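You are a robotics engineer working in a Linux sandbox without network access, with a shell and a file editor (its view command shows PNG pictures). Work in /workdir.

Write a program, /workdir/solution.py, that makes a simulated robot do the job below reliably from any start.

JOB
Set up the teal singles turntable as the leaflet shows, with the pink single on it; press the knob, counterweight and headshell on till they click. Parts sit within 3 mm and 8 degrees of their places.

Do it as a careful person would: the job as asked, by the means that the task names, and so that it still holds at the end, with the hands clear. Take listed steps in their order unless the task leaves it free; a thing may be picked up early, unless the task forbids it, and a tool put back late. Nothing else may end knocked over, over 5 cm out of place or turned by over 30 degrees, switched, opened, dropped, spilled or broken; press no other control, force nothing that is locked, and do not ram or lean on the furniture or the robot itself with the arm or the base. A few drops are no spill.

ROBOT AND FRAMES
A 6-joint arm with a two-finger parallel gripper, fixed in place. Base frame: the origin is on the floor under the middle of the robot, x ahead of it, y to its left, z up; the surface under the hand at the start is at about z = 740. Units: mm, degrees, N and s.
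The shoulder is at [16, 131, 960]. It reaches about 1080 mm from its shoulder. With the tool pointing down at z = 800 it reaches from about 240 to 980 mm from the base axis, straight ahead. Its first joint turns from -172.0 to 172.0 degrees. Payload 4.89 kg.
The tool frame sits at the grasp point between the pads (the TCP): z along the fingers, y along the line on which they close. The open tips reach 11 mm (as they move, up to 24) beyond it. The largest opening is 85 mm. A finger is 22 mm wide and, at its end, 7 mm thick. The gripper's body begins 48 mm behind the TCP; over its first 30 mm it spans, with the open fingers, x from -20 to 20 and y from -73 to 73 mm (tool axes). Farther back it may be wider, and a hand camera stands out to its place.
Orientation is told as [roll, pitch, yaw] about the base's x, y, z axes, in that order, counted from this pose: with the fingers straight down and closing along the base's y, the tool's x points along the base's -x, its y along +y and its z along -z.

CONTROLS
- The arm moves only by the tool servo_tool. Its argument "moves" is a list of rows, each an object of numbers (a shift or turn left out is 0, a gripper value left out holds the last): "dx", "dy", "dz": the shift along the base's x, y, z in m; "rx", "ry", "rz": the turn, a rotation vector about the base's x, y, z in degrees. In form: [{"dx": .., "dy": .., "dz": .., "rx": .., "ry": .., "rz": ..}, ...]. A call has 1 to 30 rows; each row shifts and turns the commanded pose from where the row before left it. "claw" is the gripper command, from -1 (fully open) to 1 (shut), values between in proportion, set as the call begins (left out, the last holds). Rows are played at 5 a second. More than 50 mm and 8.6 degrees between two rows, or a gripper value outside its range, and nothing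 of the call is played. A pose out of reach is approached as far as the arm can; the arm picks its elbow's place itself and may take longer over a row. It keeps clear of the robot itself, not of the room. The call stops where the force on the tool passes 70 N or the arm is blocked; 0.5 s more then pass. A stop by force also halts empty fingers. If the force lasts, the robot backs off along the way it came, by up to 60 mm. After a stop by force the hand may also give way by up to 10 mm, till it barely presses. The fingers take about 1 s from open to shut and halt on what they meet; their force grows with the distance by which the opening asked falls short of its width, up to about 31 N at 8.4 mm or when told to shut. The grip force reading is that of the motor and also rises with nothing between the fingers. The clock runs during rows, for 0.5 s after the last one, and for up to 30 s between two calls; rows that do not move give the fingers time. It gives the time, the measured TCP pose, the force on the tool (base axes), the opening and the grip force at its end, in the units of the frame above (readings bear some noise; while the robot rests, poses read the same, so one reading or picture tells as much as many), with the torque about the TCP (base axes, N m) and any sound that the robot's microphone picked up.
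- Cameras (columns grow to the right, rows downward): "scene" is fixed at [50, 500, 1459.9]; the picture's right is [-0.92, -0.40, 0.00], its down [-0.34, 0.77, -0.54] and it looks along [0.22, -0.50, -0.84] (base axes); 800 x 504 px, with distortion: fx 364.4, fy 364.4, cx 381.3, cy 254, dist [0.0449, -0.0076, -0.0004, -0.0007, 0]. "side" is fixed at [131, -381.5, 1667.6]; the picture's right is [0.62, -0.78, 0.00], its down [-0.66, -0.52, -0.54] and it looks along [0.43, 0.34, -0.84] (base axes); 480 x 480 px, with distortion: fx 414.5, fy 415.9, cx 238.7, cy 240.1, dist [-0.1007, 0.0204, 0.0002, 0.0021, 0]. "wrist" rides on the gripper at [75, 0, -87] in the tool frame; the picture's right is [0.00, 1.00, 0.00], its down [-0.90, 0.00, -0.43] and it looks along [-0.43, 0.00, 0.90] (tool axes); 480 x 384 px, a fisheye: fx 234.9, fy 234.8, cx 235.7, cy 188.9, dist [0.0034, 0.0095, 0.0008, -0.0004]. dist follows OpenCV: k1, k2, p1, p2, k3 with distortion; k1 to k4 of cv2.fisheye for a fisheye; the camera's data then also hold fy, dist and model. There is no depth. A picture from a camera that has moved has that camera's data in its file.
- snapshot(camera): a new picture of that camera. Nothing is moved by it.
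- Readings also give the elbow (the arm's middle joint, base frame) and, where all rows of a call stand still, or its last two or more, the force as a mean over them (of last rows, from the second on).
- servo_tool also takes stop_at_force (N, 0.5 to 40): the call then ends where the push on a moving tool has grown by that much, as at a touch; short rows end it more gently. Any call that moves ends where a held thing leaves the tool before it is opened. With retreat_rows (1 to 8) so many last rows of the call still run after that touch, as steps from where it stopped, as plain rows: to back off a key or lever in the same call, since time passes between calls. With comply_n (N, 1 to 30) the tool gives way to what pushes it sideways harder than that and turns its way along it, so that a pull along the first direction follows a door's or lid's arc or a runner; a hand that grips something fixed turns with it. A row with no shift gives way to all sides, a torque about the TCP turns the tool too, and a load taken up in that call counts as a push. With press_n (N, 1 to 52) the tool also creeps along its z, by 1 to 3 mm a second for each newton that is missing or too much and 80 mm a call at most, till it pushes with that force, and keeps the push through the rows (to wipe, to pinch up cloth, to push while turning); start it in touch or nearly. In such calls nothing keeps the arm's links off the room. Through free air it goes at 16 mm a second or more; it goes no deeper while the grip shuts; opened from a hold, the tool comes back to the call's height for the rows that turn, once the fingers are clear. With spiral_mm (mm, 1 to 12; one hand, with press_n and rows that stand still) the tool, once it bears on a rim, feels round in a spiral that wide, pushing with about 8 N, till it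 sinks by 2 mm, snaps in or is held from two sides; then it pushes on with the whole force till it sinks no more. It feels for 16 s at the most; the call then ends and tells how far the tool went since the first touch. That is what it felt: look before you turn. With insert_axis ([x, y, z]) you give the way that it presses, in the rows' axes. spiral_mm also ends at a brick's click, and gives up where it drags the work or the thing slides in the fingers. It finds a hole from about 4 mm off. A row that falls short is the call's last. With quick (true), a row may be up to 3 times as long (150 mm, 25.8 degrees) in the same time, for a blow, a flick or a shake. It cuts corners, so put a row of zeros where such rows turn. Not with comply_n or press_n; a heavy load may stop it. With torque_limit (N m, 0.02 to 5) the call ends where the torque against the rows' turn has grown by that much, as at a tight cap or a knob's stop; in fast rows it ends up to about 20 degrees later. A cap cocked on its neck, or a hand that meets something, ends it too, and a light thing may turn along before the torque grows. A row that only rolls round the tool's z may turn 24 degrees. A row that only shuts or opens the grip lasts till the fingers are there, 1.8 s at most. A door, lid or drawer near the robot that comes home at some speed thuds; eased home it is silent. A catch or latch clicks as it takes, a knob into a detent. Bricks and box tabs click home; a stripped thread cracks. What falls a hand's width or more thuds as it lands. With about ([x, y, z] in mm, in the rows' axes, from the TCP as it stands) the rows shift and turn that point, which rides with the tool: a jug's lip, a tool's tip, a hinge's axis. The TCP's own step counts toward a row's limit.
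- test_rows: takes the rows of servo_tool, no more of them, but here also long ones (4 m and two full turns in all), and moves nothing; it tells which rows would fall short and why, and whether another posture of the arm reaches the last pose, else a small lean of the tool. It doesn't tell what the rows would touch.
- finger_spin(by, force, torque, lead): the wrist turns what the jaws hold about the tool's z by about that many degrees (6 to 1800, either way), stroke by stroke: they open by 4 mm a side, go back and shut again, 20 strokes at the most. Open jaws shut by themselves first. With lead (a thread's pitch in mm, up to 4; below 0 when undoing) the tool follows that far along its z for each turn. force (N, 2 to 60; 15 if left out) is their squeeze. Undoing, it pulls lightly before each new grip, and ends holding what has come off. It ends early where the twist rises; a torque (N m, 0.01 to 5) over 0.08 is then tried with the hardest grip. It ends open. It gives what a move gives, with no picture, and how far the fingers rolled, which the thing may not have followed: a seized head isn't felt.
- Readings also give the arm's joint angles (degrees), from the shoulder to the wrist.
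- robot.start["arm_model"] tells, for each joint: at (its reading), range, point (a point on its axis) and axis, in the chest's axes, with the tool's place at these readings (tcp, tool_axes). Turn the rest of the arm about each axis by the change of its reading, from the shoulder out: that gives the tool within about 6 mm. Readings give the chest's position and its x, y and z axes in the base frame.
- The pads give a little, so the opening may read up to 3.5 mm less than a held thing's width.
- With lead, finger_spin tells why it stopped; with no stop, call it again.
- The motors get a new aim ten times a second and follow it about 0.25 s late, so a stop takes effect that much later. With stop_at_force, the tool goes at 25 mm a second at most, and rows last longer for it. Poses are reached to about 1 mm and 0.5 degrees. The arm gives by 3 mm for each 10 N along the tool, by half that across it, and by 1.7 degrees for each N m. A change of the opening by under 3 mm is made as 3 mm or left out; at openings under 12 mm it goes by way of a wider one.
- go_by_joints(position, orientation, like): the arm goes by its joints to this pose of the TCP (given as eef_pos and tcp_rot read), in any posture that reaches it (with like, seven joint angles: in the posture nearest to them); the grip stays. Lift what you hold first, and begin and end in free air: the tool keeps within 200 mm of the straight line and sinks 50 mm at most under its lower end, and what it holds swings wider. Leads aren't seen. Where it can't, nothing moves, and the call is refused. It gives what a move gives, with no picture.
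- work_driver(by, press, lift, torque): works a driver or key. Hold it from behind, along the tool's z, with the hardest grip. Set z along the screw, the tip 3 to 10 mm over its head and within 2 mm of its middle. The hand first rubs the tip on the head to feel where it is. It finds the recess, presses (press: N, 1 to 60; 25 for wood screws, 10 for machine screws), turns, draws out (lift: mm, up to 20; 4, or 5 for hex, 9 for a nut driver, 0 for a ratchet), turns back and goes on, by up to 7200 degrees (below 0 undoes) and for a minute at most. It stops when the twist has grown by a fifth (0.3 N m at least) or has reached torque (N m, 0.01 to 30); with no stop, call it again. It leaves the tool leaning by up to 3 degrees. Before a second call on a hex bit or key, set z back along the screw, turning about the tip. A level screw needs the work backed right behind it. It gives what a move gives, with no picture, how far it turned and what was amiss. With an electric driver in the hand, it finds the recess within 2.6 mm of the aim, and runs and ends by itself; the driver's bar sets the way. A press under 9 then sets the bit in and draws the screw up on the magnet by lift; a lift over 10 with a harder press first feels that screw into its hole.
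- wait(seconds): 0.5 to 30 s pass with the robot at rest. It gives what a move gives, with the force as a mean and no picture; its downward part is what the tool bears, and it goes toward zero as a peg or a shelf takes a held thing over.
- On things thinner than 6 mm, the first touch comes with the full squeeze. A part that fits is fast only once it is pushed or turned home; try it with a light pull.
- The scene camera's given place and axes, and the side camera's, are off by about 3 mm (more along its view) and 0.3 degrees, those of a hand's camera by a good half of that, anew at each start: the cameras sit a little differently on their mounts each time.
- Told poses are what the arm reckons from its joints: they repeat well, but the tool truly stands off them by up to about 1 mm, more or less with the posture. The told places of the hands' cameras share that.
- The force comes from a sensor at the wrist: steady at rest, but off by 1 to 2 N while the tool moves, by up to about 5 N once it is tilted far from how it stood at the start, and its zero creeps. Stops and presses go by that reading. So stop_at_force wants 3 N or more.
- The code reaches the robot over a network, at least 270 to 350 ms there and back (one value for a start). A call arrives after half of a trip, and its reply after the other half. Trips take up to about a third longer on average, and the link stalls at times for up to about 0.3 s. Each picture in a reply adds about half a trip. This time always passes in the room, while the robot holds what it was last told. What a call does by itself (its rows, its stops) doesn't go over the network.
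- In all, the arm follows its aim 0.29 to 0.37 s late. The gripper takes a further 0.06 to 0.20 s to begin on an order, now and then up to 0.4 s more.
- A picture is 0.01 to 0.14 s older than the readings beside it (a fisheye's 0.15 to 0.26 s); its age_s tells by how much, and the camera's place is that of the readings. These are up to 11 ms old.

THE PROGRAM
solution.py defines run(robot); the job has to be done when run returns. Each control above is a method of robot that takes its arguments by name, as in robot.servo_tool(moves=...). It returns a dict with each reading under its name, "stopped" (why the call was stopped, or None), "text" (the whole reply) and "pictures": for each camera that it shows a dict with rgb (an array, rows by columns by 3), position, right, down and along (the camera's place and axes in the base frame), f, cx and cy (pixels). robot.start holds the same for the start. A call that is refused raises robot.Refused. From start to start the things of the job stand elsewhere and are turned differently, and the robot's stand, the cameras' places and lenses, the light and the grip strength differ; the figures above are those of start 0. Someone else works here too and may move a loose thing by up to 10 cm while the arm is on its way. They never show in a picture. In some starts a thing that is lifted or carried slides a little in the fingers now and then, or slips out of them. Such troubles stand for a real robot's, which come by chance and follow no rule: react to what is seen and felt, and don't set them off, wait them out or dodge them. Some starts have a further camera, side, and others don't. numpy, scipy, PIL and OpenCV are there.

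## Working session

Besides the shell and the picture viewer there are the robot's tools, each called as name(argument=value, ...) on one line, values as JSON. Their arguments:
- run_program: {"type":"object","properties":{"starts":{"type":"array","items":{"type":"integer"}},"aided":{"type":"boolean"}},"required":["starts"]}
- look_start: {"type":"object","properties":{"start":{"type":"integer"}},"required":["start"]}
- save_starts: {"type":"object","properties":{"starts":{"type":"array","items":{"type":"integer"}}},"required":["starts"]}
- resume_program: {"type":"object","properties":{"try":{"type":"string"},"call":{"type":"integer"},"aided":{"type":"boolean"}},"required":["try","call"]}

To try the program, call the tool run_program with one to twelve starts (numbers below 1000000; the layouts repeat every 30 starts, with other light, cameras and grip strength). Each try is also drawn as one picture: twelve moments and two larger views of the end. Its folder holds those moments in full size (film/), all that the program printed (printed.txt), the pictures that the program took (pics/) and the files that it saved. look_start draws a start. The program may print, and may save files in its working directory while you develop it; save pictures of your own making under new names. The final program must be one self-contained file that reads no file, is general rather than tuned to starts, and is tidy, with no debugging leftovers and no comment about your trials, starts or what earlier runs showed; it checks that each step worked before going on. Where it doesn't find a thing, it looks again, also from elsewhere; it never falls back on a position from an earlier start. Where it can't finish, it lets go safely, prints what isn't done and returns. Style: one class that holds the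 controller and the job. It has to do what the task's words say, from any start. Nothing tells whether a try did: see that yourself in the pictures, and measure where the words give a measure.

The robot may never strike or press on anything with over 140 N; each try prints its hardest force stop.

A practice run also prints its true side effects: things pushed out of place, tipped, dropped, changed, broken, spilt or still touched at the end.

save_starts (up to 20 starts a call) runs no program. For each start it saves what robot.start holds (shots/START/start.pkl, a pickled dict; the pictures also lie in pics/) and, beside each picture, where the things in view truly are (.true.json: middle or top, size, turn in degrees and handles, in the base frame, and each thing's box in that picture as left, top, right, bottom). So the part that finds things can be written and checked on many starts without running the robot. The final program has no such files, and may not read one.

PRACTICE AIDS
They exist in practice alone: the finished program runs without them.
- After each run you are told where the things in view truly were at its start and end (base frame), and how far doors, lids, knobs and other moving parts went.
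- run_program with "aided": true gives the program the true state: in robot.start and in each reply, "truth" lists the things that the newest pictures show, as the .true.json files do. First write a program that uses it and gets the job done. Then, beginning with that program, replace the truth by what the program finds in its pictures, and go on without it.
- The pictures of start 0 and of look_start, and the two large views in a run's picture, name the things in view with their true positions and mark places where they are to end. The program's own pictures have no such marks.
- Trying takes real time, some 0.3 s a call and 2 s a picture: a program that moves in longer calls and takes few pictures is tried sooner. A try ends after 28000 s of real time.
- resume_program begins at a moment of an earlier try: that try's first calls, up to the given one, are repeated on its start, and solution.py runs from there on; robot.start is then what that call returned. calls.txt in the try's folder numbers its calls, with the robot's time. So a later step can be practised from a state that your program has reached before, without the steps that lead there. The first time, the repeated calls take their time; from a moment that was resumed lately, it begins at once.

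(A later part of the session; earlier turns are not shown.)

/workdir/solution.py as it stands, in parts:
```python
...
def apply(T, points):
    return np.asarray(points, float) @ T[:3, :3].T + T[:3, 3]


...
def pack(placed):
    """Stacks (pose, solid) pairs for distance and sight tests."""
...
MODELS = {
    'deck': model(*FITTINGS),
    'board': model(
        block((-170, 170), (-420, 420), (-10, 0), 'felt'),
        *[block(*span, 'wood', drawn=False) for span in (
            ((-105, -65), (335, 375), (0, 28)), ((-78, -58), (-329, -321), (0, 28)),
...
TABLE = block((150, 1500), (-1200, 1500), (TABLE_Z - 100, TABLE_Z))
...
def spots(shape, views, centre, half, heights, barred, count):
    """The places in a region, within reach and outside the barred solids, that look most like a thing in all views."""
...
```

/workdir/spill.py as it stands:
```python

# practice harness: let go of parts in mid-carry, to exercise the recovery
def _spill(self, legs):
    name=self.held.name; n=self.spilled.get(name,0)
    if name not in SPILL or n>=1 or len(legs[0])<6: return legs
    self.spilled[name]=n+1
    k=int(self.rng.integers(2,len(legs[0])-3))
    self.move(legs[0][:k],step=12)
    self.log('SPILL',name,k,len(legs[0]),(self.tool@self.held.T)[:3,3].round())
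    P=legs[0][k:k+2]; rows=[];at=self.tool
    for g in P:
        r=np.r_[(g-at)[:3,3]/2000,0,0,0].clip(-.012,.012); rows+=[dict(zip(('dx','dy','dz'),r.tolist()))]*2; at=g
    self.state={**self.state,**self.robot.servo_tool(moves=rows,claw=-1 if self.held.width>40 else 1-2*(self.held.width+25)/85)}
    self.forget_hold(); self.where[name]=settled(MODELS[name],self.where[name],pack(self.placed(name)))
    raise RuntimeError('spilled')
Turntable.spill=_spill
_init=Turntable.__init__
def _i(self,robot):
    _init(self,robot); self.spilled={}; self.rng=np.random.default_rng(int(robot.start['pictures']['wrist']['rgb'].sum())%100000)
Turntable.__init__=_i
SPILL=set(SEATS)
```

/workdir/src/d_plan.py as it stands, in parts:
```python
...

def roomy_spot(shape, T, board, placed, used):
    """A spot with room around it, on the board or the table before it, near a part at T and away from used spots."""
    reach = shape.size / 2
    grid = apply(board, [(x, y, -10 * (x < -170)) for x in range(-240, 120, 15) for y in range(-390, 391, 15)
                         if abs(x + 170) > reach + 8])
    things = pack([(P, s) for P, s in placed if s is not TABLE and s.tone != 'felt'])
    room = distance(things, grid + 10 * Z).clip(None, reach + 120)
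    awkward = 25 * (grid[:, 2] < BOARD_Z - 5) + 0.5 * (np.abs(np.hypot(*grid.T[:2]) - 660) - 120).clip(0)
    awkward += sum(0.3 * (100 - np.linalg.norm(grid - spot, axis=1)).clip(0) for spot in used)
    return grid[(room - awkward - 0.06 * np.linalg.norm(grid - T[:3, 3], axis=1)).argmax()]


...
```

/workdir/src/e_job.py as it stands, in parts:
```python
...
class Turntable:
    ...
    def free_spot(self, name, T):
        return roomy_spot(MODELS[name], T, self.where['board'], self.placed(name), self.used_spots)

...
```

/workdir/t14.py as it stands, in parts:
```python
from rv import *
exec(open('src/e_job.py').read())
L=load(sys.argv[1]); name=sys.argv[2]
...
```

```bash
cd /workdir && cp -r src src_v5 && python - <<'E'
p='src/d_plan.py'; s=open(p).read()
old=s[s.index("def roomy_spot("):s.index("    things = pack([(P, s) for P, s in placed if s is not TABLE")]
new='''def roomy_spot(name, T, board, placed, used):
    """A spot with room around it, on the board or the table before it, near a part at T and away from used spots.

    The single is to lean on the board's front edge, because lying flat it gives the fingers no hold.
    """
    reach = MODELS[name].size / 2
    rows = [-195] if name == 'single' else [x for x in range(-240, 120, 15) if abs(x + 170) > reach + 8]
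    grid = apply(board, [(x, y, -10 * (x < -200)) for x in rows for y in range(-390, 391, 15)])
'''
s=s.replace(old,new); open(p,'w').write(s)
p='src/e_job.py'; s=open(p).read()
s=s.replace("roomy_spot(MODELS[name], T, self.where['board']","roomy_spot(name, T, self.where['board']"); open(p,'w').write(s)
E
python build.py final && awk 'length>130' solution.py | wc -l && awk '{ if (length>m) m=length } END {print m}' solution.py && grep -n "#D\|log(\|pickle\|open(" solution.py; cat x4.py | head -40; ls runs | tail -8
```

```text
1928 lines
3
131
412:    colour = np.log(cv2.resize(rgb[10:300, 100:380], (56, 58), interpolation=cv2.INTER_AREA) / white + 0.05) @ TO_TONE.T
429:    colour = np.log(cv2.GaussianBlur(rgb, (0, 0), 0.7) + 0.05) @ TO_TONE.T
477:        view.likelihoods[tone] = -4.5 * np.log1p(misfit / 6) - np.float32(np.log(np.prod(spread)))
502:    least = np.float32([[[-2 - np.log(np.prod(TONES[tone][1]))]] for tone in shape.palette])
1379:    def in_the_open(self, name, T):
1391:            return self.in_the_open(name, found.T), score
1499:                if found.edges < 0.17 or not self.in_the_open(name, found.T):
def run(robot):
    j=Turntable(robot)
    try:
        j.survey()
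        j.locate('single')
        j.log('carry', j.carry_single(shift(j.where['board'][:3,3]*(1,1,0)+(-290,-150,740)), 30))
        for ask,back,touch in ((70.5,1,3),(69.5,2.5,3),(70.5,0,3),(69,0,8),(67,3,3),(71,2,3)):
            j.locate('single')
            plan=j.choose_grip('single'); tool=plan.start@plan.grip
            j.travel(tool@shift(0,0,-45)); j.fingers(76); tool=j.confirm('single')@tool
            j.move([tool@shift(0,0,-10)]); j.settle(tool@shift(0,0,-4))
            j.feel(tool@shift(0,0,8),touch); a=(inverse(tool)@j.tool)[2,3]; f=j.state['wrist_force']
            j.move([j.tool@shift(0,0,-back)])
            j.fingers(ask); j.call('wait',seconds=0.5)
            g,f2,gf=j.state['finger_gap'],j.state['wrist_force'],j.state['grip_force']
            T=j.tool
            s=j.servo([[shift(25*Z)@T]],step=3); j.call('wait',seconds=1); j.look()
            j.log('TRY',ask,back,touch,'depth',round(a,1),f,'gap',g,f2,gf,'after',j.state['finger_gap'],j.state['grip_force'],s and s[:60],j.truth['single']['centre'],j.truth['single']['tilt'])
            j.servo([[T@shift(0,0,-1)]],step=3,stop_at_force=4); j.withdraw(79)
    except RuntimeError as e: j.log('!!',str(e))
    finally:
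        import pickle; pickle.dump(j.pictures, open('log.pkl','wb'))
021_start208
021_start209
021_start210
021_start211
022_start113
023_start113
024_start113
025_start0
```

run_program(starts=[212,213,214,215,216,217,218,219,220,221,222,223])

```text
start 212: the program ran to its end; ended at 791 s after 325 calls; force stops 0; side effects: none; picture: runs/026_start212/film.png
truly, at the start (base frame, mm): singles turntable middle [840.0, 50.0, 794.0], turned -90.0 degrees; spindle hub middle [775.0, 405.0, 782.0], turned -90.0 degrees; drive wheel middle [719.0, 322.0, 755.0], turned -175.0 degrees; small platter middle [920.0, 335.0, 758.0], turned -82.0 degrees; centre adapter middle [747.0, 246.0, 756.0], turned -112.0 degrees; pink vinyl single middle [922.0, -250.0, 796.0], turned -90.0 degrees; short tonearm middle [730.0, -393.0, 759.0], turned 15.0 degrees; red headshell middle [730.0, -254.0, 758.0], turned -10.0 degrees; tonearm counterweight middle [732.0, -155.0, 763.0], turned 0.0 degrees; cream speed knob middle [677.0, -185.0, 748.0], turned 140.0 degrees; beige felt board middle [860.0, 50.0, 770.0], turned -90.0 degrees
truly, at the end (base frame, mm): singles turntable middle [840.0, 50.0, 794.0], turned -90.0 degrees; spindle hub middle [840.0, 90.0, 796.0], turned -115.0 degrees; drive wheel middle [895.0, 90.0, 795.0], turned 155.0 degrees; small platter middle [841.0, 91.0, 802.0], turned -91.0 degrees; centre adapter middle [840.0, 90.0, 816.0], turned -127.0 degrees; pink vinyl single middle [840.0, 90.0, 811.0], turned -70.0 degrees; short tonearm middle [848.0, -45.0, 822.0], turned -90.0 degrees; red headshell middle [759.0, -46.0, 829.0], turned -90.0 degrees; tonearm counterweight middle [919.0, -45.0, 833.0], turned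 91.0 degrees; cream speed knob middle [754.0, -8.0, 798.0], turned 141.0 degrees; beige felt board middle [860.0, 50.0, 770.0], turned -90.0 degrees; turntable leaflet middle [1161.0, 50.0, 873.0], turned -89.0 degrees

start 213: the program ran to its end; ended at 796 s after 333 calls; force stops 0; side effects: none; picture: runs/026_start213/film.png
truly, at the start (base frame, mm): singles turntable middle [738.0, -84.0, 794.0], turned 91.0 degrees; spindle hub middle [675.0, 305.0, 782.0], turned -90.0 degrees; drive wheel middle [570.0, 214.0, 745.0], turned -174.0 degrees; small platter middle [820.0, 235.0, 758.0], turned -82.0 degrees; centre adapter middle [646.0, 180.0, 756.0], turned -179.0 degrees; pink vinyl single middle [822.0, -350.0, 796.0], turned -90.0 degrees; short tonearm middle [692.0, -337.0, 770.0], turned 0.0 degrees; red headshell middle [630.0, -354.0, 758.0], turned -10.0 degrees; tonearm counterweight middle [632.0, -255.0, 763.0], turned 0.0 degrees; cream speed knob middle [566.0, -322.0, 748.0], turned 94.0 degrees; beige felt board middle [760.0, -50.0, 770.0], turned -90.0 degrees
truly, at the end (base frame, mm): singles turntable middle [738.0, -84.0, 794.0], turned 91.0 degrees; spindle hub middle [739.0, -124.0, 796.0], turned -134.0 degrees; drive wheel middle [683.0, -125.0, 795.0], turned 139.0 degrees; small platter middle [739.0, -124.0, 802.0], turned -89.0 degrees; centre adapter middle [738.0, -124.0, 816.0], turned 151.0 degrees; pink vinyl single middle [739.0, -123.0, 811.0], turned -80.0 degrees; short tonearm middle [729.0, 11.0, 822.0], turned 91.0 degrees; red headshell middle [818.0, 12.0, 829.0], turned 91.0 degrees; tonearm counterweight middle [658.0, 10.0, 833.0], turned -89.0 degrees; cream speed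 knob middle [823.0, -25.0, 798.0], turned 104.0 degrees; beige felt board middle [760.0, -50.0, 770.0], turned -90.0 degrees; turntable leaflet middle [1053.0, -47.0, 873.0], turned -88.0 degrees

start 214: the program ran to its end; ended at 843 s after 333 calls; force stops 0; side effects: none; picture: runs/026_start214/film.png
truly, at the start (base frame, mm): singles turntable middle [773.0, 78.0, 794.0], turned 95.0 degrees; spindle hub middle [671.0, 451.0, 778.0], turned -149.0 degrees; drive wheel middle [665.0, 330.0, 755.0], turned -90.0 degrees; small platter middle [820.0, 335.0, 758.0], turned -82.0 degrees; centre adapter middle [597.0, 280.0, 756.0], turned -32.0 degrees; pink vinyl single middle [822.0, -250.0, 796.0], turned -90.0 degrees; short tonearm middle [692.0, -237.0, 770.0], turned 0.0 degrees; red headshell middle [630.0, -254.0, 758.0], turned -10.0 degrees; tonearm counterweight middle [632.0, -155.0, 763.0], turned 0.0 degrees; cream speed knob middle [684.0, -352.0, 758.0], turned -16.0 degrees; beige felt board middle [760.0, 50.0, 770.0], turned -90.0 degrees
truly, at the end (base frame, mm): singles turntable middle [773.0, 78.0, 794.0], turned 95.0 degrees; spindle hub middle [776.0, 38.0, 796.0], turned -173.0 degrees; drive wheel middle [722.0, 33.0, 795.0], turned -114.0 degrees; small platter middle [777.0, 39.0, 802.0], turned -84.0 degrees; centre adapter middle [776.0, 38.0, 816.0], turned -56.0 degrees; pink vinyl single middle [777.0, 39.0, 811.0], turned -70.0 degrees; short tonearm middle [756.0, 172.0, 822.0], turned 96.0 degrees; red headshell middle [844.0, 181.0, 829.0], turned 96.0 degrees; tonearm counterweight middle [686.0, 165.0, 833.0], turned -84.0 degrees; cream speed knob middle [853.0, 144.0, 798.0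], turned 19.0 degrees; beige felt board middle [760.0, 50.0, 770.0], turned -90.0 degrees; turntable leaflet middle [1056.0, 65.0, 873.0], turned -92.0 degrees

start 215: the program ran to its end; ended at 786 s after 325 calls; force stops 0; side effects: none; picture: runs/026_start215/film.png
truly, at the start (base frame, mm): singles turntable middle [742.0, 24.0, 794.0], turned -98.0 degrees; spindle hub middle [622.0, 495.0, 763.0], turned 4.0 degrees; drive wheel middle [544.0, 414.0, 755.0], turned -34.0 degrees; small platter middle [770.0, 335.0, 758.0], turned -82.0 degrees; centre adapter middle [529.0, 66.0, 753.0], turned -43.0 degrees; pink vinyl single middle [772.0, -250.0, 796.0], turned -90.0 degrees; short tonearm middle [652.0, -300.0, 762.0], turned 156.0 degrees; red headshell middle [580.0, -254.0, 758.0], turned -10.0 degrees; tonearm counterweight middle [582.0, -155.0, 763.0], turned 0.0 degrees; cream speed knob middle [515.0, -184.0, 748.0], turned -120.0 degrees
truly, at the end (base frame, mm): singles turntable middle [742.0, 24.0, 794.0], turned -98.0 degrees; spindle hub middle [748.0, 64.0, 796.0], turned -57.0 degrees; drive wheel middle [802.0, 57.0, 795.0], turned -72.0 degrees; small platter middle [748.0, 64.0, 802.0], turned -98.0 degrees; centre adapter middle [747.0, 64.0, 816.0], turned -34.0 degrees; pink vinyl single middle [747.0, 64.0, 811.0], turned -110.0 degrees; short tonearm middle [737.0, -71.0, 822.0], turned -98.0 degrees; red headshell middle [649.0, -60.0, 829.0], turned -98.0 degrees; tonearm counterweight middle [807.0, -80.0, 833.0], turned 83.0 degrees; cream speed knob middle [649.0, -21.0, 798.0], turned -113.0 degrees; beige felt board middle [710.0, 50.0, 770.0], turned -90.0 degrees; turntable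 leaflet middle [1012.0, -50.0, 873.0], turned -89.0 degrees; brown felt board middle [770.0, -120.0, 504.0], turned -90.0 degrees

start 216: the program ran to its end; ended at 775 s after 323 calls; force stops 0; side effects: none; picture: runs/026_start216/film.png
truly, at the start (base frame, mm): singles turntable middle [740.0, 52.0, 794.0], turned -90.0 degrees; spindle hub middle [684.0, 452.0, 771.0], turned -78.0 degrees; drive wheel middle [613.0, 431.0, 755.0], turned 47.0 degrees; small platter middle [819.0, 337.0, 758.0], turned -82.0 degrees; centre adapter middle [617.0, 244.0, 756.0], turned 36.0 degrees; pink vinyl single middle [822.0, -248.0, 796.0], turned -90.0 degrees; short tonearm middle [676.0, -201.0, 771.0], turned 5.0 degrees; red headshell middle [630.0, -252.0, 758.0], turned -10.0 degrees; tonearm counterweight middle [632.0, -153.0, 763.0], turned 0.0 degrees; cream speed knob middle [659.0, -360.0, 758.0], turned -55.0 degrees
truly, at the end (base frame, mm): singles turntable middle [740.0, 52.0, 794.0], turned -90.0 degrees; spindle hub middle [740.0, 92.0, 796.0], turned -153.0 degrees; drive wheel middle [795.0, 92.0, 795.0], turned 22.0 degrees; small platter middle [740.0, 93.0, 802.0], turned -90.0 degrees; centre adapter middle [740.0, 92.0, 816.0], turned 22.0 degrees; pink vinyl single middle [740.0, 92.0, 811.0], turned -70.0 degrees; short tonearm middle [748.0, -43.0, 822.0], turned -90.0 degrees; red headshell middle [660.0, -43.0, 829.0], turned -90.0 degrees; tonearm counterweight middle [819.0, -43.0, 833.0], turned -90.0 degrees; cream speed knob middle [654.0, -6.0, 798.0], turned -26.0 degrees; beige felt board middle [760.0, 52.0, 770.0], turned -90.0 degrees; turntable leaflet middle [1053.0, -15.0, 873.0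], turned -91.0 degrees

start 217: the program ran to its end; ended at 823 s after 331 calls; force stops 0; side effects: none; picture: runs/026_start217/film.png
truly, at the start (base frame, mm): singles turntable middle [824.0, -26.0, 794.0], turned 175.0 degrees; spindle hub middle [748.0, 428.0, 768.0], turned 133.0 degrees; drive wheel middle [664.0, 300.0, 755.0], turned 10.0 degrees; small platter middle [870.0, 285.0, 758.0], turned -82.0 degrees; centre adapter middle [626.0, 54.0, 752.0], turned 138.0 degrees; pink vinyl single middle [872.0, -300.0, 796.0], turned -90.0 degrees; short tonearm middle [742.0, -287.0, 770.0], turned 0.0 degrees; red headshell middle [680.0, -304.0, 758.0], turned -10.0 degrees; tonearm counterweight middle [682.0, -205.0, 763.0], turned 0.0 degrees; cream speed knob middle [721.0, -456.0, 748.0], turned -96.0 degrees; beige felt board middle [810.0, 0.0, 770.0], turned -90.0 degrees
truly, at the end (base frame, mm): singles turntable middle [824.0, -26.0, 794.0], turned 175.0 degrees; spindle hub middle [864.0, -29.0, 796.0], turned 98.0 degrees; drive wheel middle [859.0, -84.0, 795.0], turned -76.0 degrees; small platter middle [864.0, -29.0, 802.0], turned -5.0 degrees; centre adapter middle [863.0, -30.0, 816.0], turned 135.0 degrees; pink vinyl single middle [863.0, -30.0, 811.0], turned -60.0 degrees; short tonearm middle [729.0, -25.0, 822.0], turned 175.0 degrees; red headshell middle [736.0, 63.0, 829.0], turned 175.0 degrees; tonearm counterweight middle [723.0, -96.0, 833.0], turned -4.0 degrees; cream speed knob middle [774.0, 65.0, 798.0], turned -50.0 degrees; beige felt board middle [810.0, 0.0, 770.0], turned -90.0 degrees; turntable leaflet middle [1107.0, -9.0, 873.0], turned -88.0 degrees

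start 218: the program ran to its end; ended at 819 s after 326 calls; force stops 0; side effects: none; picture: runs/026_start218/film.png
truly, at the start (base frame, mm): singles turntable middle [713.0, 132.0, 794.0], turned 89.0 degrees; spindle hub middle [624.0, 524.0, 768.0], turned -133.0 degrees; drive wheel middle [571.0, 422.0, 755.0], turned 48.0 degrees; small platter middle [770.0, 382.0, 758.0], turned -82.0 degrees; centre adapter middle [550.0, 160.0, 756.0], turned -171.0 degrees; pink vinyl single middle [770.0, -203.0, 796.0], turned -90.0 degrees; short tonearm middle [644.0, -352.0, 749.0], turned 1.0 degrees; red headshell middle [577.0, -206.0, 758.0], turned -10.0 degrees; tonearm counterweight middle [580.0, -107.0, 763.0], turned 0.0 degrees; cream speed knob middle [624.0, -141.0, 758.0], turned -48.0 degrees; beige felt board middle [709.0, 97.0, 770.0], turned -90.0 degrees
truly, at the end (base frame, mm): singles turntable middle [713.0, 132.0, 794.0], turned 89.0 degrees; spindle hub middle [713.0, 92.0, 796.0], turned -163.0 degrees; drive wheel middle [657.0, 93.0, 795.0], turned 25.0 degrees; small platter middle [713.0, 92.0, 802.0], turned -90.0 degrees; centre adapter middle [713.0, 92.0, 816.0], turned -172.0 degrees; pink vinyl single middle [713.0, 91.0, 811.0], turned -80.0 degrees; short tonearm middle [707.0, 228.0, 822.0], turned 90.0 degrees; red headshell middle [795.0, 227.0, 829.0], turned 90.0 degrees; tonearm counterweight middle [635.0, 228.0, 833.0], turned -90.0 degrees; cream speed knob middle [800.0, 189.0, 798.0], turned -17.0 degrees; beige felt board middle [709.0, 97.0, 770.0], turned -90.0 degrees; turntable leaflet middle [999.0, 35.0, 873.0], turned -89.0 degrees

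start 219: the program ran to its end; ended at 834 s after 362 calls; force stops 0; side effects: none; picture: runs/026_start219/film.png
truly, at the start (base frame, mm): singles turntable middle [740.0, -50.0, 794.0], turned -90.0 degrees; spindle hub middle [675.0, 305.0, 782.0], turned -90.0 degrees; drive wheel middle [641.0, 358.0, 755.0], turned -179.0 degrees; small platter middle [820.0, 235.0, 758.0], turned -82.0 degrees; centre adapter middle [583.0, 160.0, 754.0], turned 126.0 degrees; pink vinyl single middle [822.0, -350.0, 796.0], turned -90.0 degrees; short tonearm middle [692.0, -337.0, 770.0], turned 0.0 degrees; red headshell middle [630.0, -354.0, 758.0], turned -10.0 degrees; tonearm counterweight middle [632.0, -255.0, 763.0], turned 0.0 degrees; cream speed knob middle [709.0, -493.0, 748.0], turned 43.0 degrees; beige felt board middle [760.0, -50.0, 770.0], turned -90.0 degrees
truly, at the end (base frame, mm): singles turntable middle [740.0, -50.0, 794.0], turned -90.0 degrees; spindle hub middle [740.0, -10.0, 796.0], turned -121.0 degrees; drive wheel middle [795.0, -10.0, 795.0], turned -164.0 degrees; small platter middle [740.0, -10.0, 802.0], turned -90.0 degrees; centre adapter middle [740.0, -10.0, 816.0], turned 129.0 degrees; pink vinyl single middle [740.0, -10.0, 811.0], turned -91.0 degrees; short tonearm middle [748.0, -145.0, 822.0], turned -90.0 degrees; red headshell middle [659.0, -145.0, 829.0], turned -90.0 degrees; tonearm counterweight middle [819.0, -145.0, 833.0], turned 90.0 degrees; cream speed knob middle [654.0, -108.0, 798.0], turned 103.0 degrees; beige felt board middle [760.0, -50.0, 770.0], turned -90.0 degrees; turntable leaflet middle [1045.0, -73.0, 873.0], turned -89.0 degrees

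start 220: the program ran to its end; ended at 983 s after 398 calls; force stops 0; side effects: none; picture: runs/026_start220/film.png
truly, at the start (base frame, mm): singles turntable middle [770.0, -13.0, 794.0], turned 102.0 degrees; spindle hub middle [675.0, 355.0, 782.0], turned -90.0 degrees; drive wheel middle [643.0, 419.0, 755.0], turned -46.0 degrees; small platter middle [820.0, 285.0, 758.0], turned -82.0 degrees; centre adapter middle [601.0, 182.0, 756.0], turned -169.0 degrees; pink vinyl single middle [822.0, -300.0, 796.0], turned -90.0 degrees; short tonearm middle [683.0, -455.0, 749.0], turned -17.0 degrees; red headshell middle [630.0, -304.0, 758.0], turned -10.0 degrees; tonearm counterweight middle [632.0, -205.0, 763.0], turned 0.0 degrees; cream speed knob middle [581.0, -378.0, 753.0], turned 52.0 degrees
truly, at the end (base frame, mm): singles turntable middle [770.0, -13.0, 794.0], turned 102.0 degrees; spindle hub middle [778.0, -52.0, 796.0], turned -131.0 degrees; drive wheel middle [725.0, -63.0, 795.0], turned -95.0 degrees; small platter middle [779.0, -52.0, 802.0], turned -78.0 degrees; centre adapter middle [778.0, -52.0, 816.0], turned -172.0 degrees; pink vinyl single middle [777.0, -51.0, 811.0], turned -70.0 degrees; short tonearm middle [743.0, 79.0, 822.0], turned 102.0 degrees; red headshell middle [829.0, 97.0, 829.0], turned 102.0 degrees; tonearm counterweight middle [673.0, 64.0, 833.0], turned -78.0 degrees; cream speed knob middle [842.0, 62.0, 798.0], turned 42.0 degrees; beige felt board middle [760.0, 0.0, 770.0], turned -90.0 degrees; turntable leaflet middle [1066.0, -46.0, 873.0], turned -90.0 degrees

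start 221: the program ran to its end; ended at 796 s after 331 calls; force stops 0; side effects: none; picture: runs/026_start221/film.png
truly, at the start (base frame, mm): singles turntable middle [640.0, -50.0, 794.0], turned -90.0 degrees; spindle hub middle [586.0, 354.0, 771.0], turned -16.0 degrees; drive wheel middle [513.0, 305.0, 755.0], turned 26.0 degrees; small platter middle [720.0, 235.0, 758.0], turned -82.0 degrees; centre adapter middle [535.0, 150.0, 756.0], turned -16.0 degrees; pink vinyl single middle [722.0, -350.0, 796.0], turned -90.0 degrees; short tonearm middle [580.0, -341.0, 764.0], turned 171.0 degrees; red headshell middle [530.0, -354.0, 758.0], turned -10.0 degrees; tonearm counterweight middle [532.0, -255.0, 763.0], turned 0.0 degrees; cream speed knob middle [465.0, -282.0, 748.0], turned -93.0 degrees
truly, at the end (base frame, mm): singles turntable middle [640.0, -50.0, 794.0], turned -90.0 degrees; spindle hub middle [641.0, -10.0, 796.0], turned -103.0 degrees; drive wheel middle [696.0, -10.0, 795.0], turned -8.0 degrees; small platter middle [641.0, -10.0, 802.0], turned -90.0 degrees; centre adapter middle [640.0, -10.0, 816.0], turned -31.0 degrees; pink vinyl single middle [640.0, -10.0, 811.0], turned -100.0 degrees; short tonearm middle [648.0, -145.0, 822.0], turned -90.0 degrees; red headshell middle [560.0, -145.0, 829.0], turned -90.0 degrees; tonearm counterweight middle [719.0, -145.0, 833.0], turned -91.0 degrees; cream speed knob middle [554.0, -108.0, 798.0], turned -93.0 degrees; beige felt board middle [660.0, -50.0, 770.0], turned -90.0 degrees; turntable leaflet middle [958.0, -37.0, 873.0], turned -92.0 degrees

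start 222: the program ran to its end; ended at 834 s after 345 calls; force stops 0; side effects: none; picture: runs/026_start222/film.png
truly, at the start (base frame, mm): singles turntable middle [640.0, 50.0, 794.0], turned -90.0 degrees; spindle hub middle [589.0, 457.0, 778.0], turned -5.0 degrees; drive wheel middle [486.0, 364.0, 753.0], turned 67.0 degrees; small platter middle [720.0, 335.0, 758.0], turned -82.0 degrees; centre adapter middle [586.0, 341.0, 756.0], turned 126.0 degrees; pink vinyl single middle [722.0, -250.0, 796.0], turned -90.0 degrees; short tonearm middle [594.0, -167.0, 762.0], turned -177.0 degrees; red headshell middle [530.0, -254.0, 758.0], turned -10.0 degrees; tonearm counterweight middle [532.0, -155.0, 763.0], turned 0.0 degrees; cream speed knob middle [565.0, -333.0, 758.0], turned 59.0 degrees
truly, at the end (base frame, mm): singles turntable middle [640.0, 50.0, 794.0], turned -90.0 degrees; spindle hub middle [640.0, 90.0, 796.0], turned -35.0 degrees; drive wheel middle [695.0, 90.0, 795.0], turned 64.0 degrees; small platter middle [640.0, 91.0, 802.0], turned -90.0 degrees; centre adapter middle [640.0, 90.0, 816.0], turned 95.0 degrees; pink vinyl single middle [640.0, 90.0, 811.0], turned -100.0 degrees; short tonearm middle [648.0, -45.0, 822.0], turned -90.0 degrees; red headshell middle [559.0, -45.0, 829.0], turned -90.0 degrees; tonearm counterweight middle [719.0, -45.0, 833.0], turned 90.0 degrees; cream speed knob middle [554.0, -8.0, 798.0], turned 88.0 degrees; beige felt board middle [660.0, 50.0, 770.0], turned -90.0 degrees; turntable leaflet middle [966.0, 40.0, 873.0], turned -90.0 degrees

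start 223: the program ran to its end; ended at 948 s after 394 calls; force stops 0; side effects: none; picture: runs/026_start223/film.png
truly, at the start (base frame, mm): singles turntable middle [769.0, -90.0, 794.0], turned 107.0 degrees; spindle hub middle [675.0, 255.0, 782.0], turned -90.0 degrees; drive wheel middle [606.0, 239.0, 755.0], turned 125.0 degrees; small platter middle [820.0, 185.0, 758.0], turned -82.0 degrees; centre adapter middle [671.0, 142.0, 756.0], turned -103.0 degrees; pink vinyl single middle [822.0, -400.0, 796.0], turned -90.0 degrees; short tonearm middle [676.0, -344.0, 762.0], turned -93.0 degrees; red headshell middle [630.0, -404.0, 758.0], turned -10.0 degrees; tonearm counterweight middle [632.0, -305.0, 763.0], turned 0.0 degrees; cream speed knob middle [577.0, -449.0, 748.0], turned -45.0 degrees; beige felt board middle [760.0, -100.0, 770.0], turned -90.0 degrees
truly, at the end (base frame, mm): singles turntable middle [769.0, -90.0, 794.0], turned 107.0 degrees; spindle hub middle [781.0, -128.0, 796.0], turned -123.0 degrees; drive wheel middle [728.0, -144.0, 795.0], turned 89.0 degrees; small platter middle [781.0, -129.0, 802.0], turned -73.0 degrees; centre adapter middle [781.0, -128.0, 816.0], turned -142.0 degrees; pink vinyl single middle [780.0, -128.0, 811.0], turned -81.0 degrees; short tonearm middle [734.0, -1.0, 822.0], turned 107.0 degrees; red headshell middle [818.0, 25.0, 829.0], turned 107.0 degrees; tonearm counterweight middle [666.0, -22.0, 833.0], turned -73.0 degrees; cream speed knob middle [834.0, -9.0, 798.0], turned -43.0 degrees; beige felt board middle [760.0, -100.0, 770.0], turned -90.0 degrees; turntable leaflet middle [1055.0, -119.0, 873.0], turned -90.0 degrees
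```

```bash
cd /workdir && cp solution.py final_026.py && for d in runs/026_*; do echo "== $d: $(cat $d/printed.txt | head -3) snaps $(grep -c snap[^s] $d/calls.txt)"; done; ls runs/026_start220; head -20 runs/026_start220/calls.txt
```

```text
== runs/026_start212:  snaps 0
== runs/026_start213:  snaps 0
== runs/026_start214:  snaps 0
== runs/026_start215:  snaps 0
== runs/026_start216:  snaps 0
== runs/026_start217:  snaps 0
== runs/026_start218:  snaps 0
== runs/026_start219:  snaps 0
== runs/026_start220:  snaps 0
== runs/026_start221:  snaps 0
== runs/026_start222:  snaps 0
== runs/026_start223:  snaps 0
calls.txt
film
film.png
pics
printed.txt
solution.py
1 3.2 s servo_tool
2 3.5 s snapshot
3 7.8 s servo_tool
4 8.2 s snapshot
5 10.8 s servo_tool
6 11.1 s snapshot
7 13.7 s servo_tool
8 14.0 s snapshot
9 16.6 s servo_tool
10 17.0 s snapshot
11 19.6 s servo_tool
12 20.0 s snapshot
13 53.9 s servo_tool
14 54.3 s snapshot
15 57.5 s servo_tool
16 57.9 s snapshot
17 60.9 s servo_tool
18 61.2 s snapshot
19 64.5 s servo_tool
20 64.8 s snapshot
```

View /workdir/runs/026_start220/film.png

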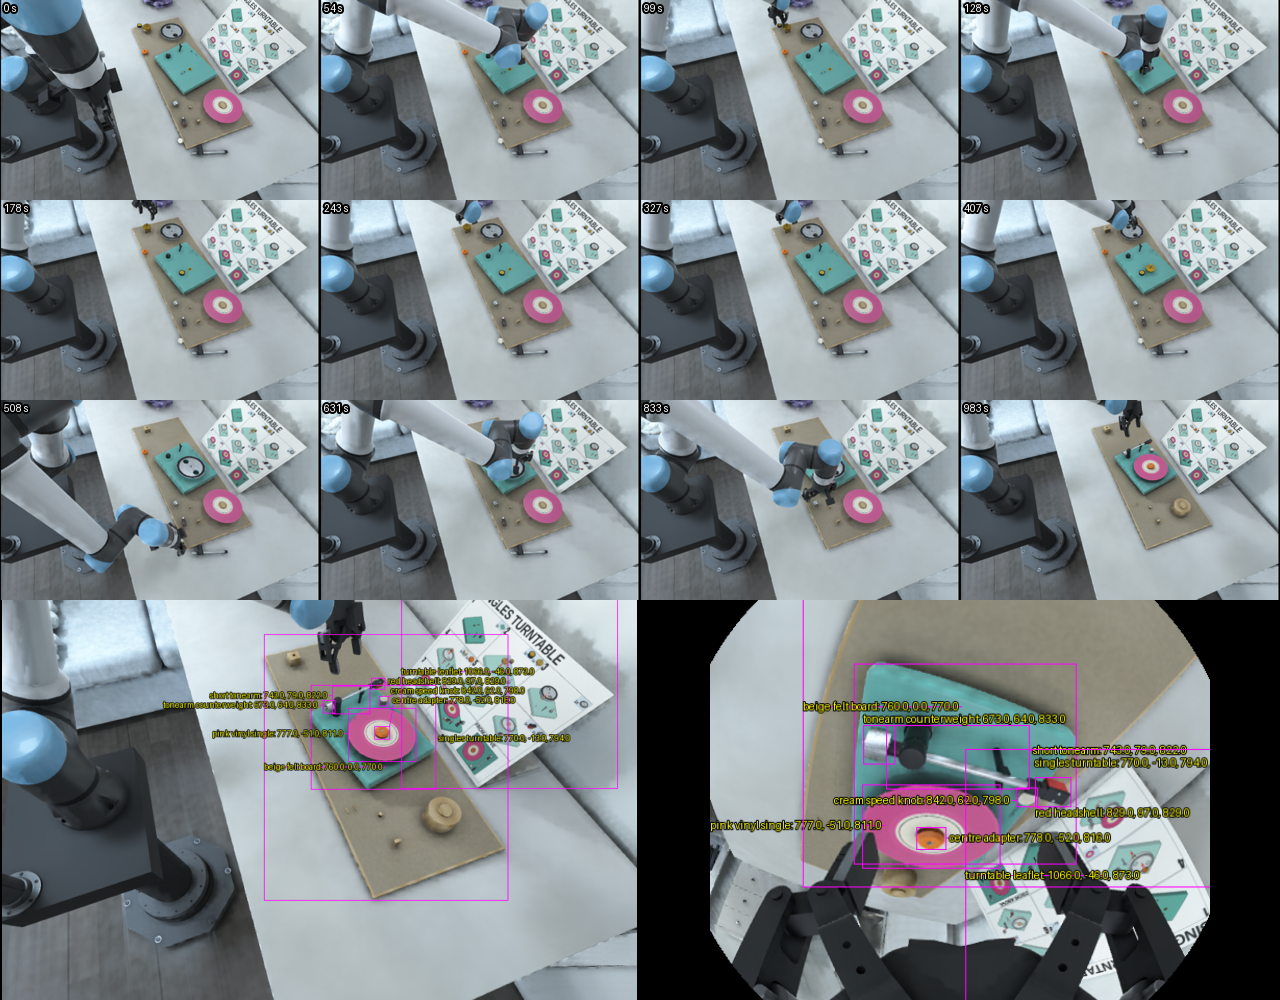

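```bash
cd /workdir && for s in 219 220 223; do echo == $s; grep -v "servo_tool\|snapshot" runs/026_start$s/calls.txt | tr '\n' ';'; echo; done; for d in runs/026_*; do echo "$d $(grep -c ' wait' $d/calls.txt) waits $(grep -c snapshot $d/calls.txt) pics"; done; ls runs/026_start220/pics | head -80 | tr '\n' ' '; cat mont.py
```

```text
== 219
263 621.8 s wait;323 752.2 s go_by_joints;347 804.8 s go_by_joints;360 831.2 s wait;
== 220
67 190.3 s wait;104 275.0 s wait;360 902.8 s go_by_joints;383 951.8 s go_by_joints;396 979.2 s wait;
== 223
355 869.1 s go_by_joints;379 918.6 s go_by_joints;392 944.6 s wait;
runs/026_start212 1 waits 84 pics
runs/026_start213 1 waits 87 pics
runs/026_start214 1 waits 87 pics
runs/026_start215 1 waits 85 pics
runs/026_start216 1 waits 84 pics
runs/026_start217 1 waits 87 pics
runs/026_start218 1 waits 87 pics
runs/026_start219 2 waits 97 pics
runs/026_start220 3 waits 110 pics
runs/026_start221 1 waits 85 pics
runs/026_start222 1 waits 90 pics
runs/026_start223 1 waits 94 pics
000_scene.json 000_scene.png 000_side.json 000_side.png 000_wrist.json 000_wrist.png 002_wrist.json 002_wrist.png 005_wrist.json 005_wrist.png 007_wrist.json 007_wrist.png 010_wrist.json 010_wrist.png 012_wrist.json 012_wrist.png 015_wrist.json 015_wrist.png 018_wrist.json 018_wrist.png 020_wrist.json 020_wrist.png 023_wrist.json 023_wrist.png 025_wrist.json 025_wrist.png 028_wrist.json 028_wrist.png 030_wrist.json 030_wrist.png 033_wrist.json 033_wrist.png 037_wrist.json 037_wrist.png 051_wrist.json 051_wrist.png 063_wrist.json 063_wrist.png 066_wrist.json 066_wrist.png 068_wrist.json 068_wrist.png 071_wrist.json 071_wrist.png 073_wrist.json 073_wrist.png 075_wrist.json 075_wrist.png 079_wrist.json 079_wrist.png 089_wrist.json 089_wrist.png 092_wrist.json 092_wrist.png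 094_wrist.json 094_wrist.png 096_wrist.json 096_wrist.png 098_wrist.json 098_wrist.png 101_wrist.json 101_wrist.png 103_wrist.json 103_wrist.png 105_wrist.json 105_wrist.png 107_wrist.json 107_wrist.png 110_wrist.json 110_wrist.png 112_wrist.json 112_wrist.png 114_wrist.json 114_wrist.png 118_wrist.json 118_wrist.png 131_wrist.json 131_wrist.png 133_wrist.json 133_wrist.png import sys,cv2,numpy as np
out=sys.argv[1]; cols=int(sys.argv[2]); sc=float(sys.argv[3]); fs=sys.argv[4:]
rot=False
if fs[0]=='rot': rot=True; fs=fs[1:]
ims=[]
for f in fs:
    im=cv2.imread(f)
    if rot: im=im[::-1,::-1]
    im=cv2.resize(im,None,fx=sc,fy=sc,interpolation=cv2.INTER_CUBIC if sc>1 else cv2.INTER_AREA)
    cv2.putText(im,'/'.join(f.split('/')[1:]).replace('pics/','').replace('.png',''),(3,14),0,.45,(255,0,255),1); ims.append(im)
h=max(i.shape[0] for i in ims); w=max(i.shape[1] for i in ims)
rows=(len(ims)+cols-1)//cols
M=np.zeros((rows*h,cols*w,3),np.uint8)
for k,i in enumerate(ims): M[k//cols*h:k//cols*h+i.shape[0],k%cols*w:k%cols*w+i.shape[1]]=i
cv2.imwrite(out,M)
```

```bash
cd /workdir && sed -n 45,150p runs/026_start220/calls.txt | awk '{printf "%s:%s:%s ", $1,$2,substr($4,1,4)}'; echo; P=runs/026_start220/pics; python mont.py v/s.png 4 0.75 $P/068_wrist.png $P/071_wrist.png $P/073_wrist.png $P/075_wrist.png $P/079_wrist.png $P/110_wrist.png $P/112_wrist.png $P/114_wrist.png $P/118_wrist.png $(ls $P/*_wrist.png | sed -n 41,47p)
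```

```text
45:134.8:serv 46:136.4:serv 47:138.2:serv 48:141.2:serv 49:141.6:snap 50:144.8:serv 51:145.1:snap 52:148.3:serv 53:148.7:snap 54:156.3:serv 55:156.6:snap 56:159.9:serv 57:160.2:snap 58:163.5:serv 59:163.9:snap 60:177.8:serv 61:179.8:serv 62:180.2:snap 63:181.8:serv 64:184.7:serv 65:186.5:serv 66:188.0:serv 67:190.3:wait 68:192.3:serv 69:194.9:serv 70:197.2:serv 71:197.5:snap 72:200.2:serv 73:200.6:snap 74:203.2:serv 75:203.5:snap 76:206.1:serv 77:206.4:snap 78:209.1:serv 79:209.4:snap 80:224.0:serv 81:224.4:snap 82:227.4:serv 83:227.8:snap 84:231.0:serv 85:231.3:snap 86:234.4:serv 87:234.8:snap 88:243.3:serv 89:243.6:snap 90:246.8:serv 91:247.2:snap 92:250.4:serv 93:250.8:snap 94:257.9:serv 95:260.1:serv 96:260.5:snap 97:262.1:serv 98:265.2:serv 99:266.6:serv 100:268.0:serv 101:269.4:serv 102:271.2:serv 103:272.7:serv 104:275.0:wait 105:277.1:serv 106:279.5:serv 107:281.7:serv 108:282.0:snap 109:284.6:serv 110:284.9:snap 111:287.6:serv 112:287.9:snap 113:290.6:serv 114:290.9:snap 115:293.5:serv 116:293.8:snap 117:307.6:serv 118:308.1:snap 119:311.1:serv 120:311.5:snap 121:314.7:serv 122:315.0:snap 123:318.1:serv 124:318.4:snap 125:326.8:serv 126:327.2:snap 127:330.4:serv 128:330.7:snap 129:334.0:serv 130:334.3:snap 131:341.7:serv 132:343.8:serv 133:344.1:snap 134:345.8:serv 135:348.6:serv 136:350.0:serv 137:351.4:serv 138:352.9:serv 139:354.4:serv 140:356.2:serv 141:363.7:serv 142:368.4:serv 143:368.7:snap 144:372.6:serv 145:378.4:serv 146:380.8:serv 147:382.6:serv 148:384.2:serv 149:386.2:serv 150:389.3:serv 
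```

View /workdir/v/s.png

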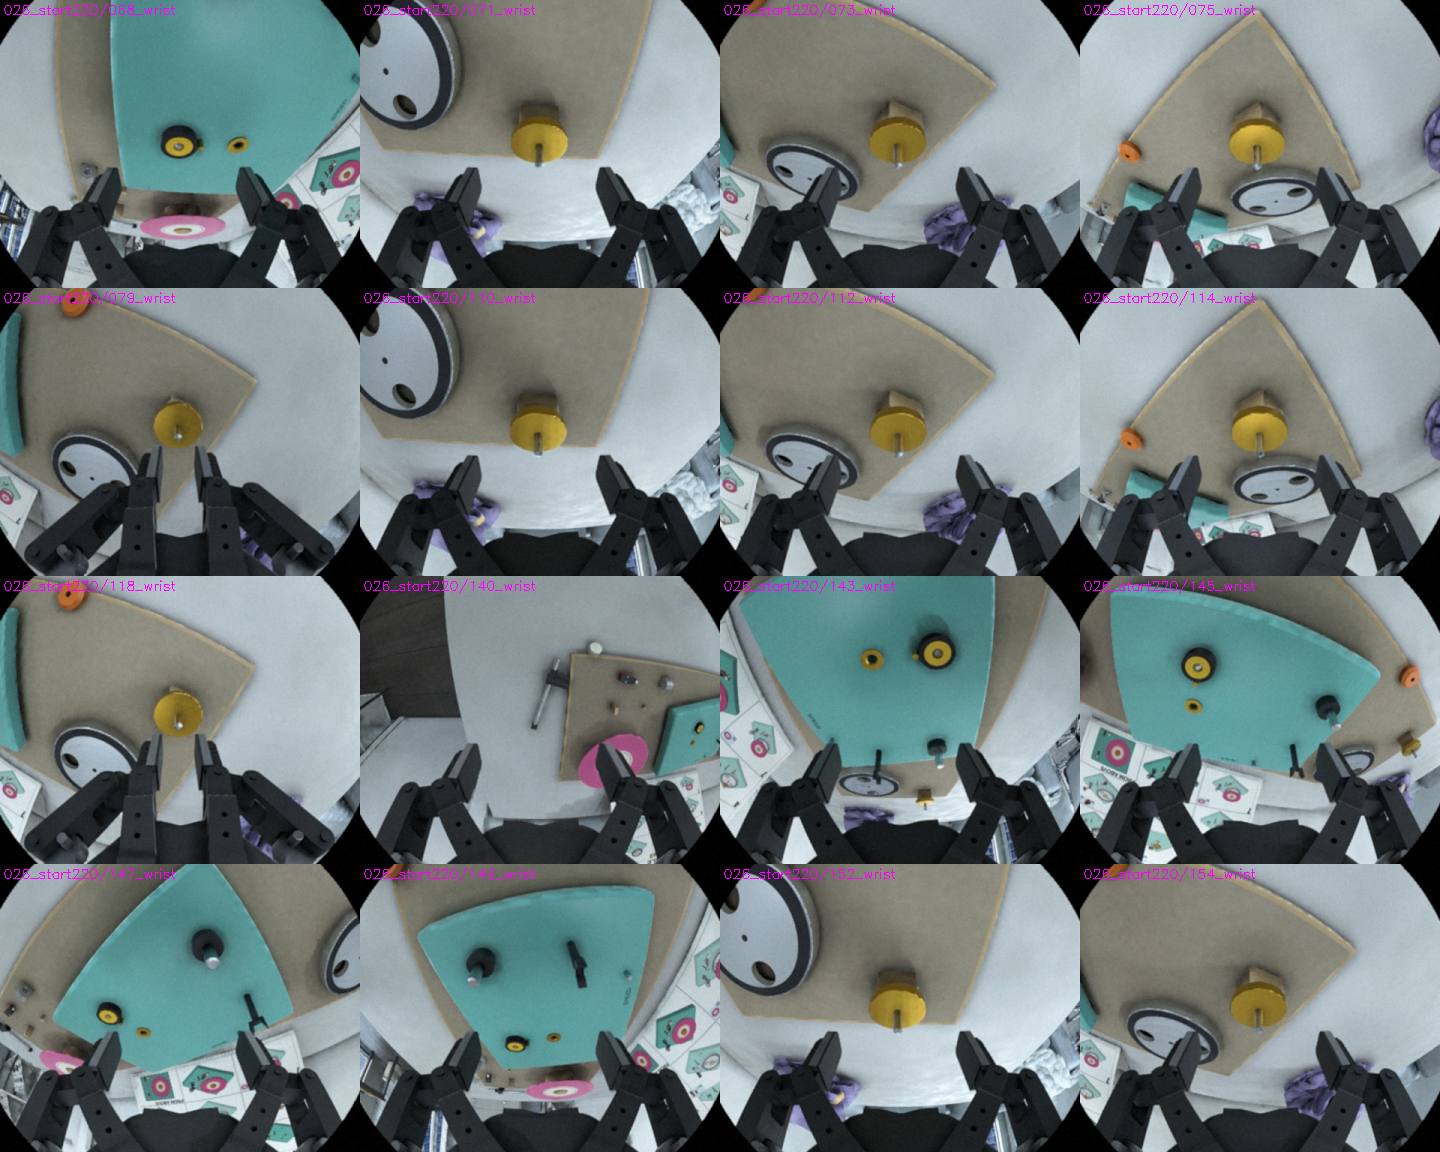

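```bash
cd /workdir && python build.py && cat lg.py
```

```text
1982 lines
"""lg.py RUNGLOB [all] -> notable log lines"""
import sys,glob,re
for d in sorted(glob.glob('/workdir/runs/'+sys.argv[1])):
    try: L=open(d+'/log.txt').read().splitlines()
    except Exception: print(d,'no log'); continue
    done=[l.split()[2] for l in L if ' == ' in l and l.endswith('True')]
    print('##',d.split('/')[-1],L[-1].split()[0],'s; last:',L[-1][:70])
    for l in L:
        if len(sys.argv)>2 or re.search(r'!!|SPILL|lost|missed|flip|spiral|put down|nudge|thud|stopped|slid|annulus',l): print('   ',l[:170])
```

run_program(starts=[219,220,223])

```text
start 219: the program ran to its end; ended at 810 s after 361 calls; force stops 0; side effects: none; picture: runs/027_start219/film.png
truly, at the start (base frame, mm): singles turntable middle [740.0, -50.0, 794.0], turned -90.0 degrees; spindle hub middle [675.0, 305.0, 782.0], turned -90.0 degrees; drive wheel middle [641.0, 358.0, 755.0], turned -179.0 degrees; small platter middle [820.0, 235.0, 758.0], turned -82.0 degrees; centre adapter middle [583.0, 160.0, 754.0], turned 126.0 degrees; pink vinyl single middle [822.0, -350.0, 796.0], turned -90.0 degrees; short tonearm middle [692.0, -337.0, 770.0], turned 0.0 degrees; red headshell middle [630.0, -354.0, 758.0], turned -10.0 degrees; tonearm counterweight middle [632.0, -255.0, 763.0], turned 0.0 degrees; cream speed knob middle [709.0, -493.0, 748.0], turned 43.0 degrees; beige felt board middle [760.0, -50.0, 770.0], turned -90.0 degrees
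truly, at the end (base frame, mm): singles turntable middle [740.0, -50.0, 794.0], turned -90.0 degrees; spindle hub middle [740.0, -10.0, 796.0], turned -112.0 degrees; drive wheel middle [795.0, -10.0, 795.0], turned -164.0 degrees; small platter middle [740.0, -10.0, 802.0], turned -90.0 degrees; centre adapter middle [740.0, -9.0, 816.0], turned 128.0 degrees; pink vinyl single middle [740.0, -9.0, 811.0], turned -90.0 degrees; short tonearm middle [748.0, -145.0, 822.0], turned -89.0 degrees; red headshell middle [659.0, -146.0, 829.0], turned -89.0 degrees; tonearm counterweight middle [819.0, -144.0, 833.0], turned 91.0 degrees; cream speed knob middle [654.0, -108.0, 798.0], turned 59.0 degrees; beige felt board middle [760.0, -50.0, 770.0], turned -90.0 degrees; turntable leaflet middle [1045.0, -73.0, 873.0], turned -89.0 degrees

start 220: the program ran to its end; ended at 892 s after 366 calls; force stops 0; side effects: none; picture: runs/027_start220/film.png
truly, at the start (base frame, mm): singles turntable middle [770.0, -13.0, 794.0], turned 102.0 degrees; spindle hub middle [675.0, 355.0, 782.0], turned -90.0 degrees; drive wheel middle [643.0, 419.0, 755.0], turned -46.0 degrees; small platter middle [820.0, 285.0, 758.0], turned -82.0 degrees; centre adapter middle [601.0, 182.0, 756.0], turned -169.0 degrees; pink vinyl single middle [822.0, -300.0, 796.0], turned -90.0 degrees; short tonearm middle [683.0, -455.0, 749.0], turned -17.0 degrees; red headshell middle [630.0, -304.0, 758.0], turned -10.0 degrees; tonearm counterweight middle [632.0, -205.0, 763.0], turned 0.0 degrees; cream speed knob middle [581.0, -378.0, 753.0], turned 52.0 degrees
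truly, at the end (base frame, mm): singles turntable middle [770.0, -13.0, 794.0], turned 102.0 degrees; spindle hub middle [778.0, -52.0, 796.0], turned -122.0 degrees; drive wheel middle [724.0, -63.0, 795.0], turned -95.0 degrees; small platter middle [779.0, -52.0, 802.0], turned -78.0 degrees; centre adapter middle [778.0, -52.0, 816.0], turned 128.0 degrees; pink vinyl single middle [778.0, -52.0, 811.0], turned -80.0 degrees; short tonearm middle [743.0, 79.0, 822.0], turned 102.0 degrees; red headshell middle [829.0, 98.0, 829.0], turned 102.0 degrees; tonearm counterweight middle [673.0, 64.0, 833.0], turned -78.0 degrees; cream speed knob middle [842.0, 62.0, 798.0], turned 41.0 degrees; beige felt board middle [760.0, 0.0, 770.0], turned -90.0 degrees; turntable leaflet middle [1066.0, -46.0, 873.0], turned -90.0 degrees

start 223: the program ran to its end; ended at 882 s after 373 calls; force stops 0; side effects: none; picture: runs/027_start223/film.png
truly, at the start (base frame, mm): singles turntable middle [769.0, -90.0, 794.0], turned 107.0 degrees; spindle hub middle [675.0, 255.0, 782.0], turned -90.0 degrees; drive wheel middle [606.0, 239.0, 755.0], turned 125.0 degrees; small platter middle [820.0, 185.0, 758.0], turned -82.0 degrees; centre adapter middle [671.0, 142.0, 756.0], turned -103.0 degrees; pink vinyl single middle [822.0, -400.0, 796.0], turned -90.0 degrees; short tonearm middle [676.0, -344.0, 762.0], turned -93.0 degrees; red headshell middle [630.0, -404.0, 758.0], turned -10.0 degrees; tonearm counterweight middle [632.0, -305.0, 763.0], turned 0.0 degrees; cream speed knob middle [577.0, -449.0, 748.0], turned -45.0 degrees; beige felt board middle [760.0, -100.0, 770.0], turned -90.0 degrees
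truly, at the end (base frame, mm): singles turntable middle [769.0, -90.0, 794.0], turned 107.0 degrees; spindle hub middle [781.0, -128.0, 796.0], turned -132.0 degrees; drive wheel middle [728.0, -144.0, 795.0], turned 146.0 degrees; small platter middle [781.0, -129.0, 802.0], turned -73.0 degrees; centre adapter middle [781.0, -128.0, 816.0], turned -144.0 degrees; pink vinyl single middle [781.0, -128.0, 811.0], turned -81.0 degrees; short tonearm middle [734.0, -1.0, 822.0], turned 108.0 degrees; red headshell middle [818.0, 26.0, 829.0], turned 108.0 degrees; tonearm counterweight middle [666.0, -22.0, 833.0], turned -72.0 degrees; cream speed knob middle [834.0, -9.0, 798.0], turned -32.0 degrees; beige felt board middle [760.0, -100.0, 770.0], turned -90.0 degrees; turntable leaflet middle [1055.0, -119.0, 873.0], turned -90.0 degrees
```

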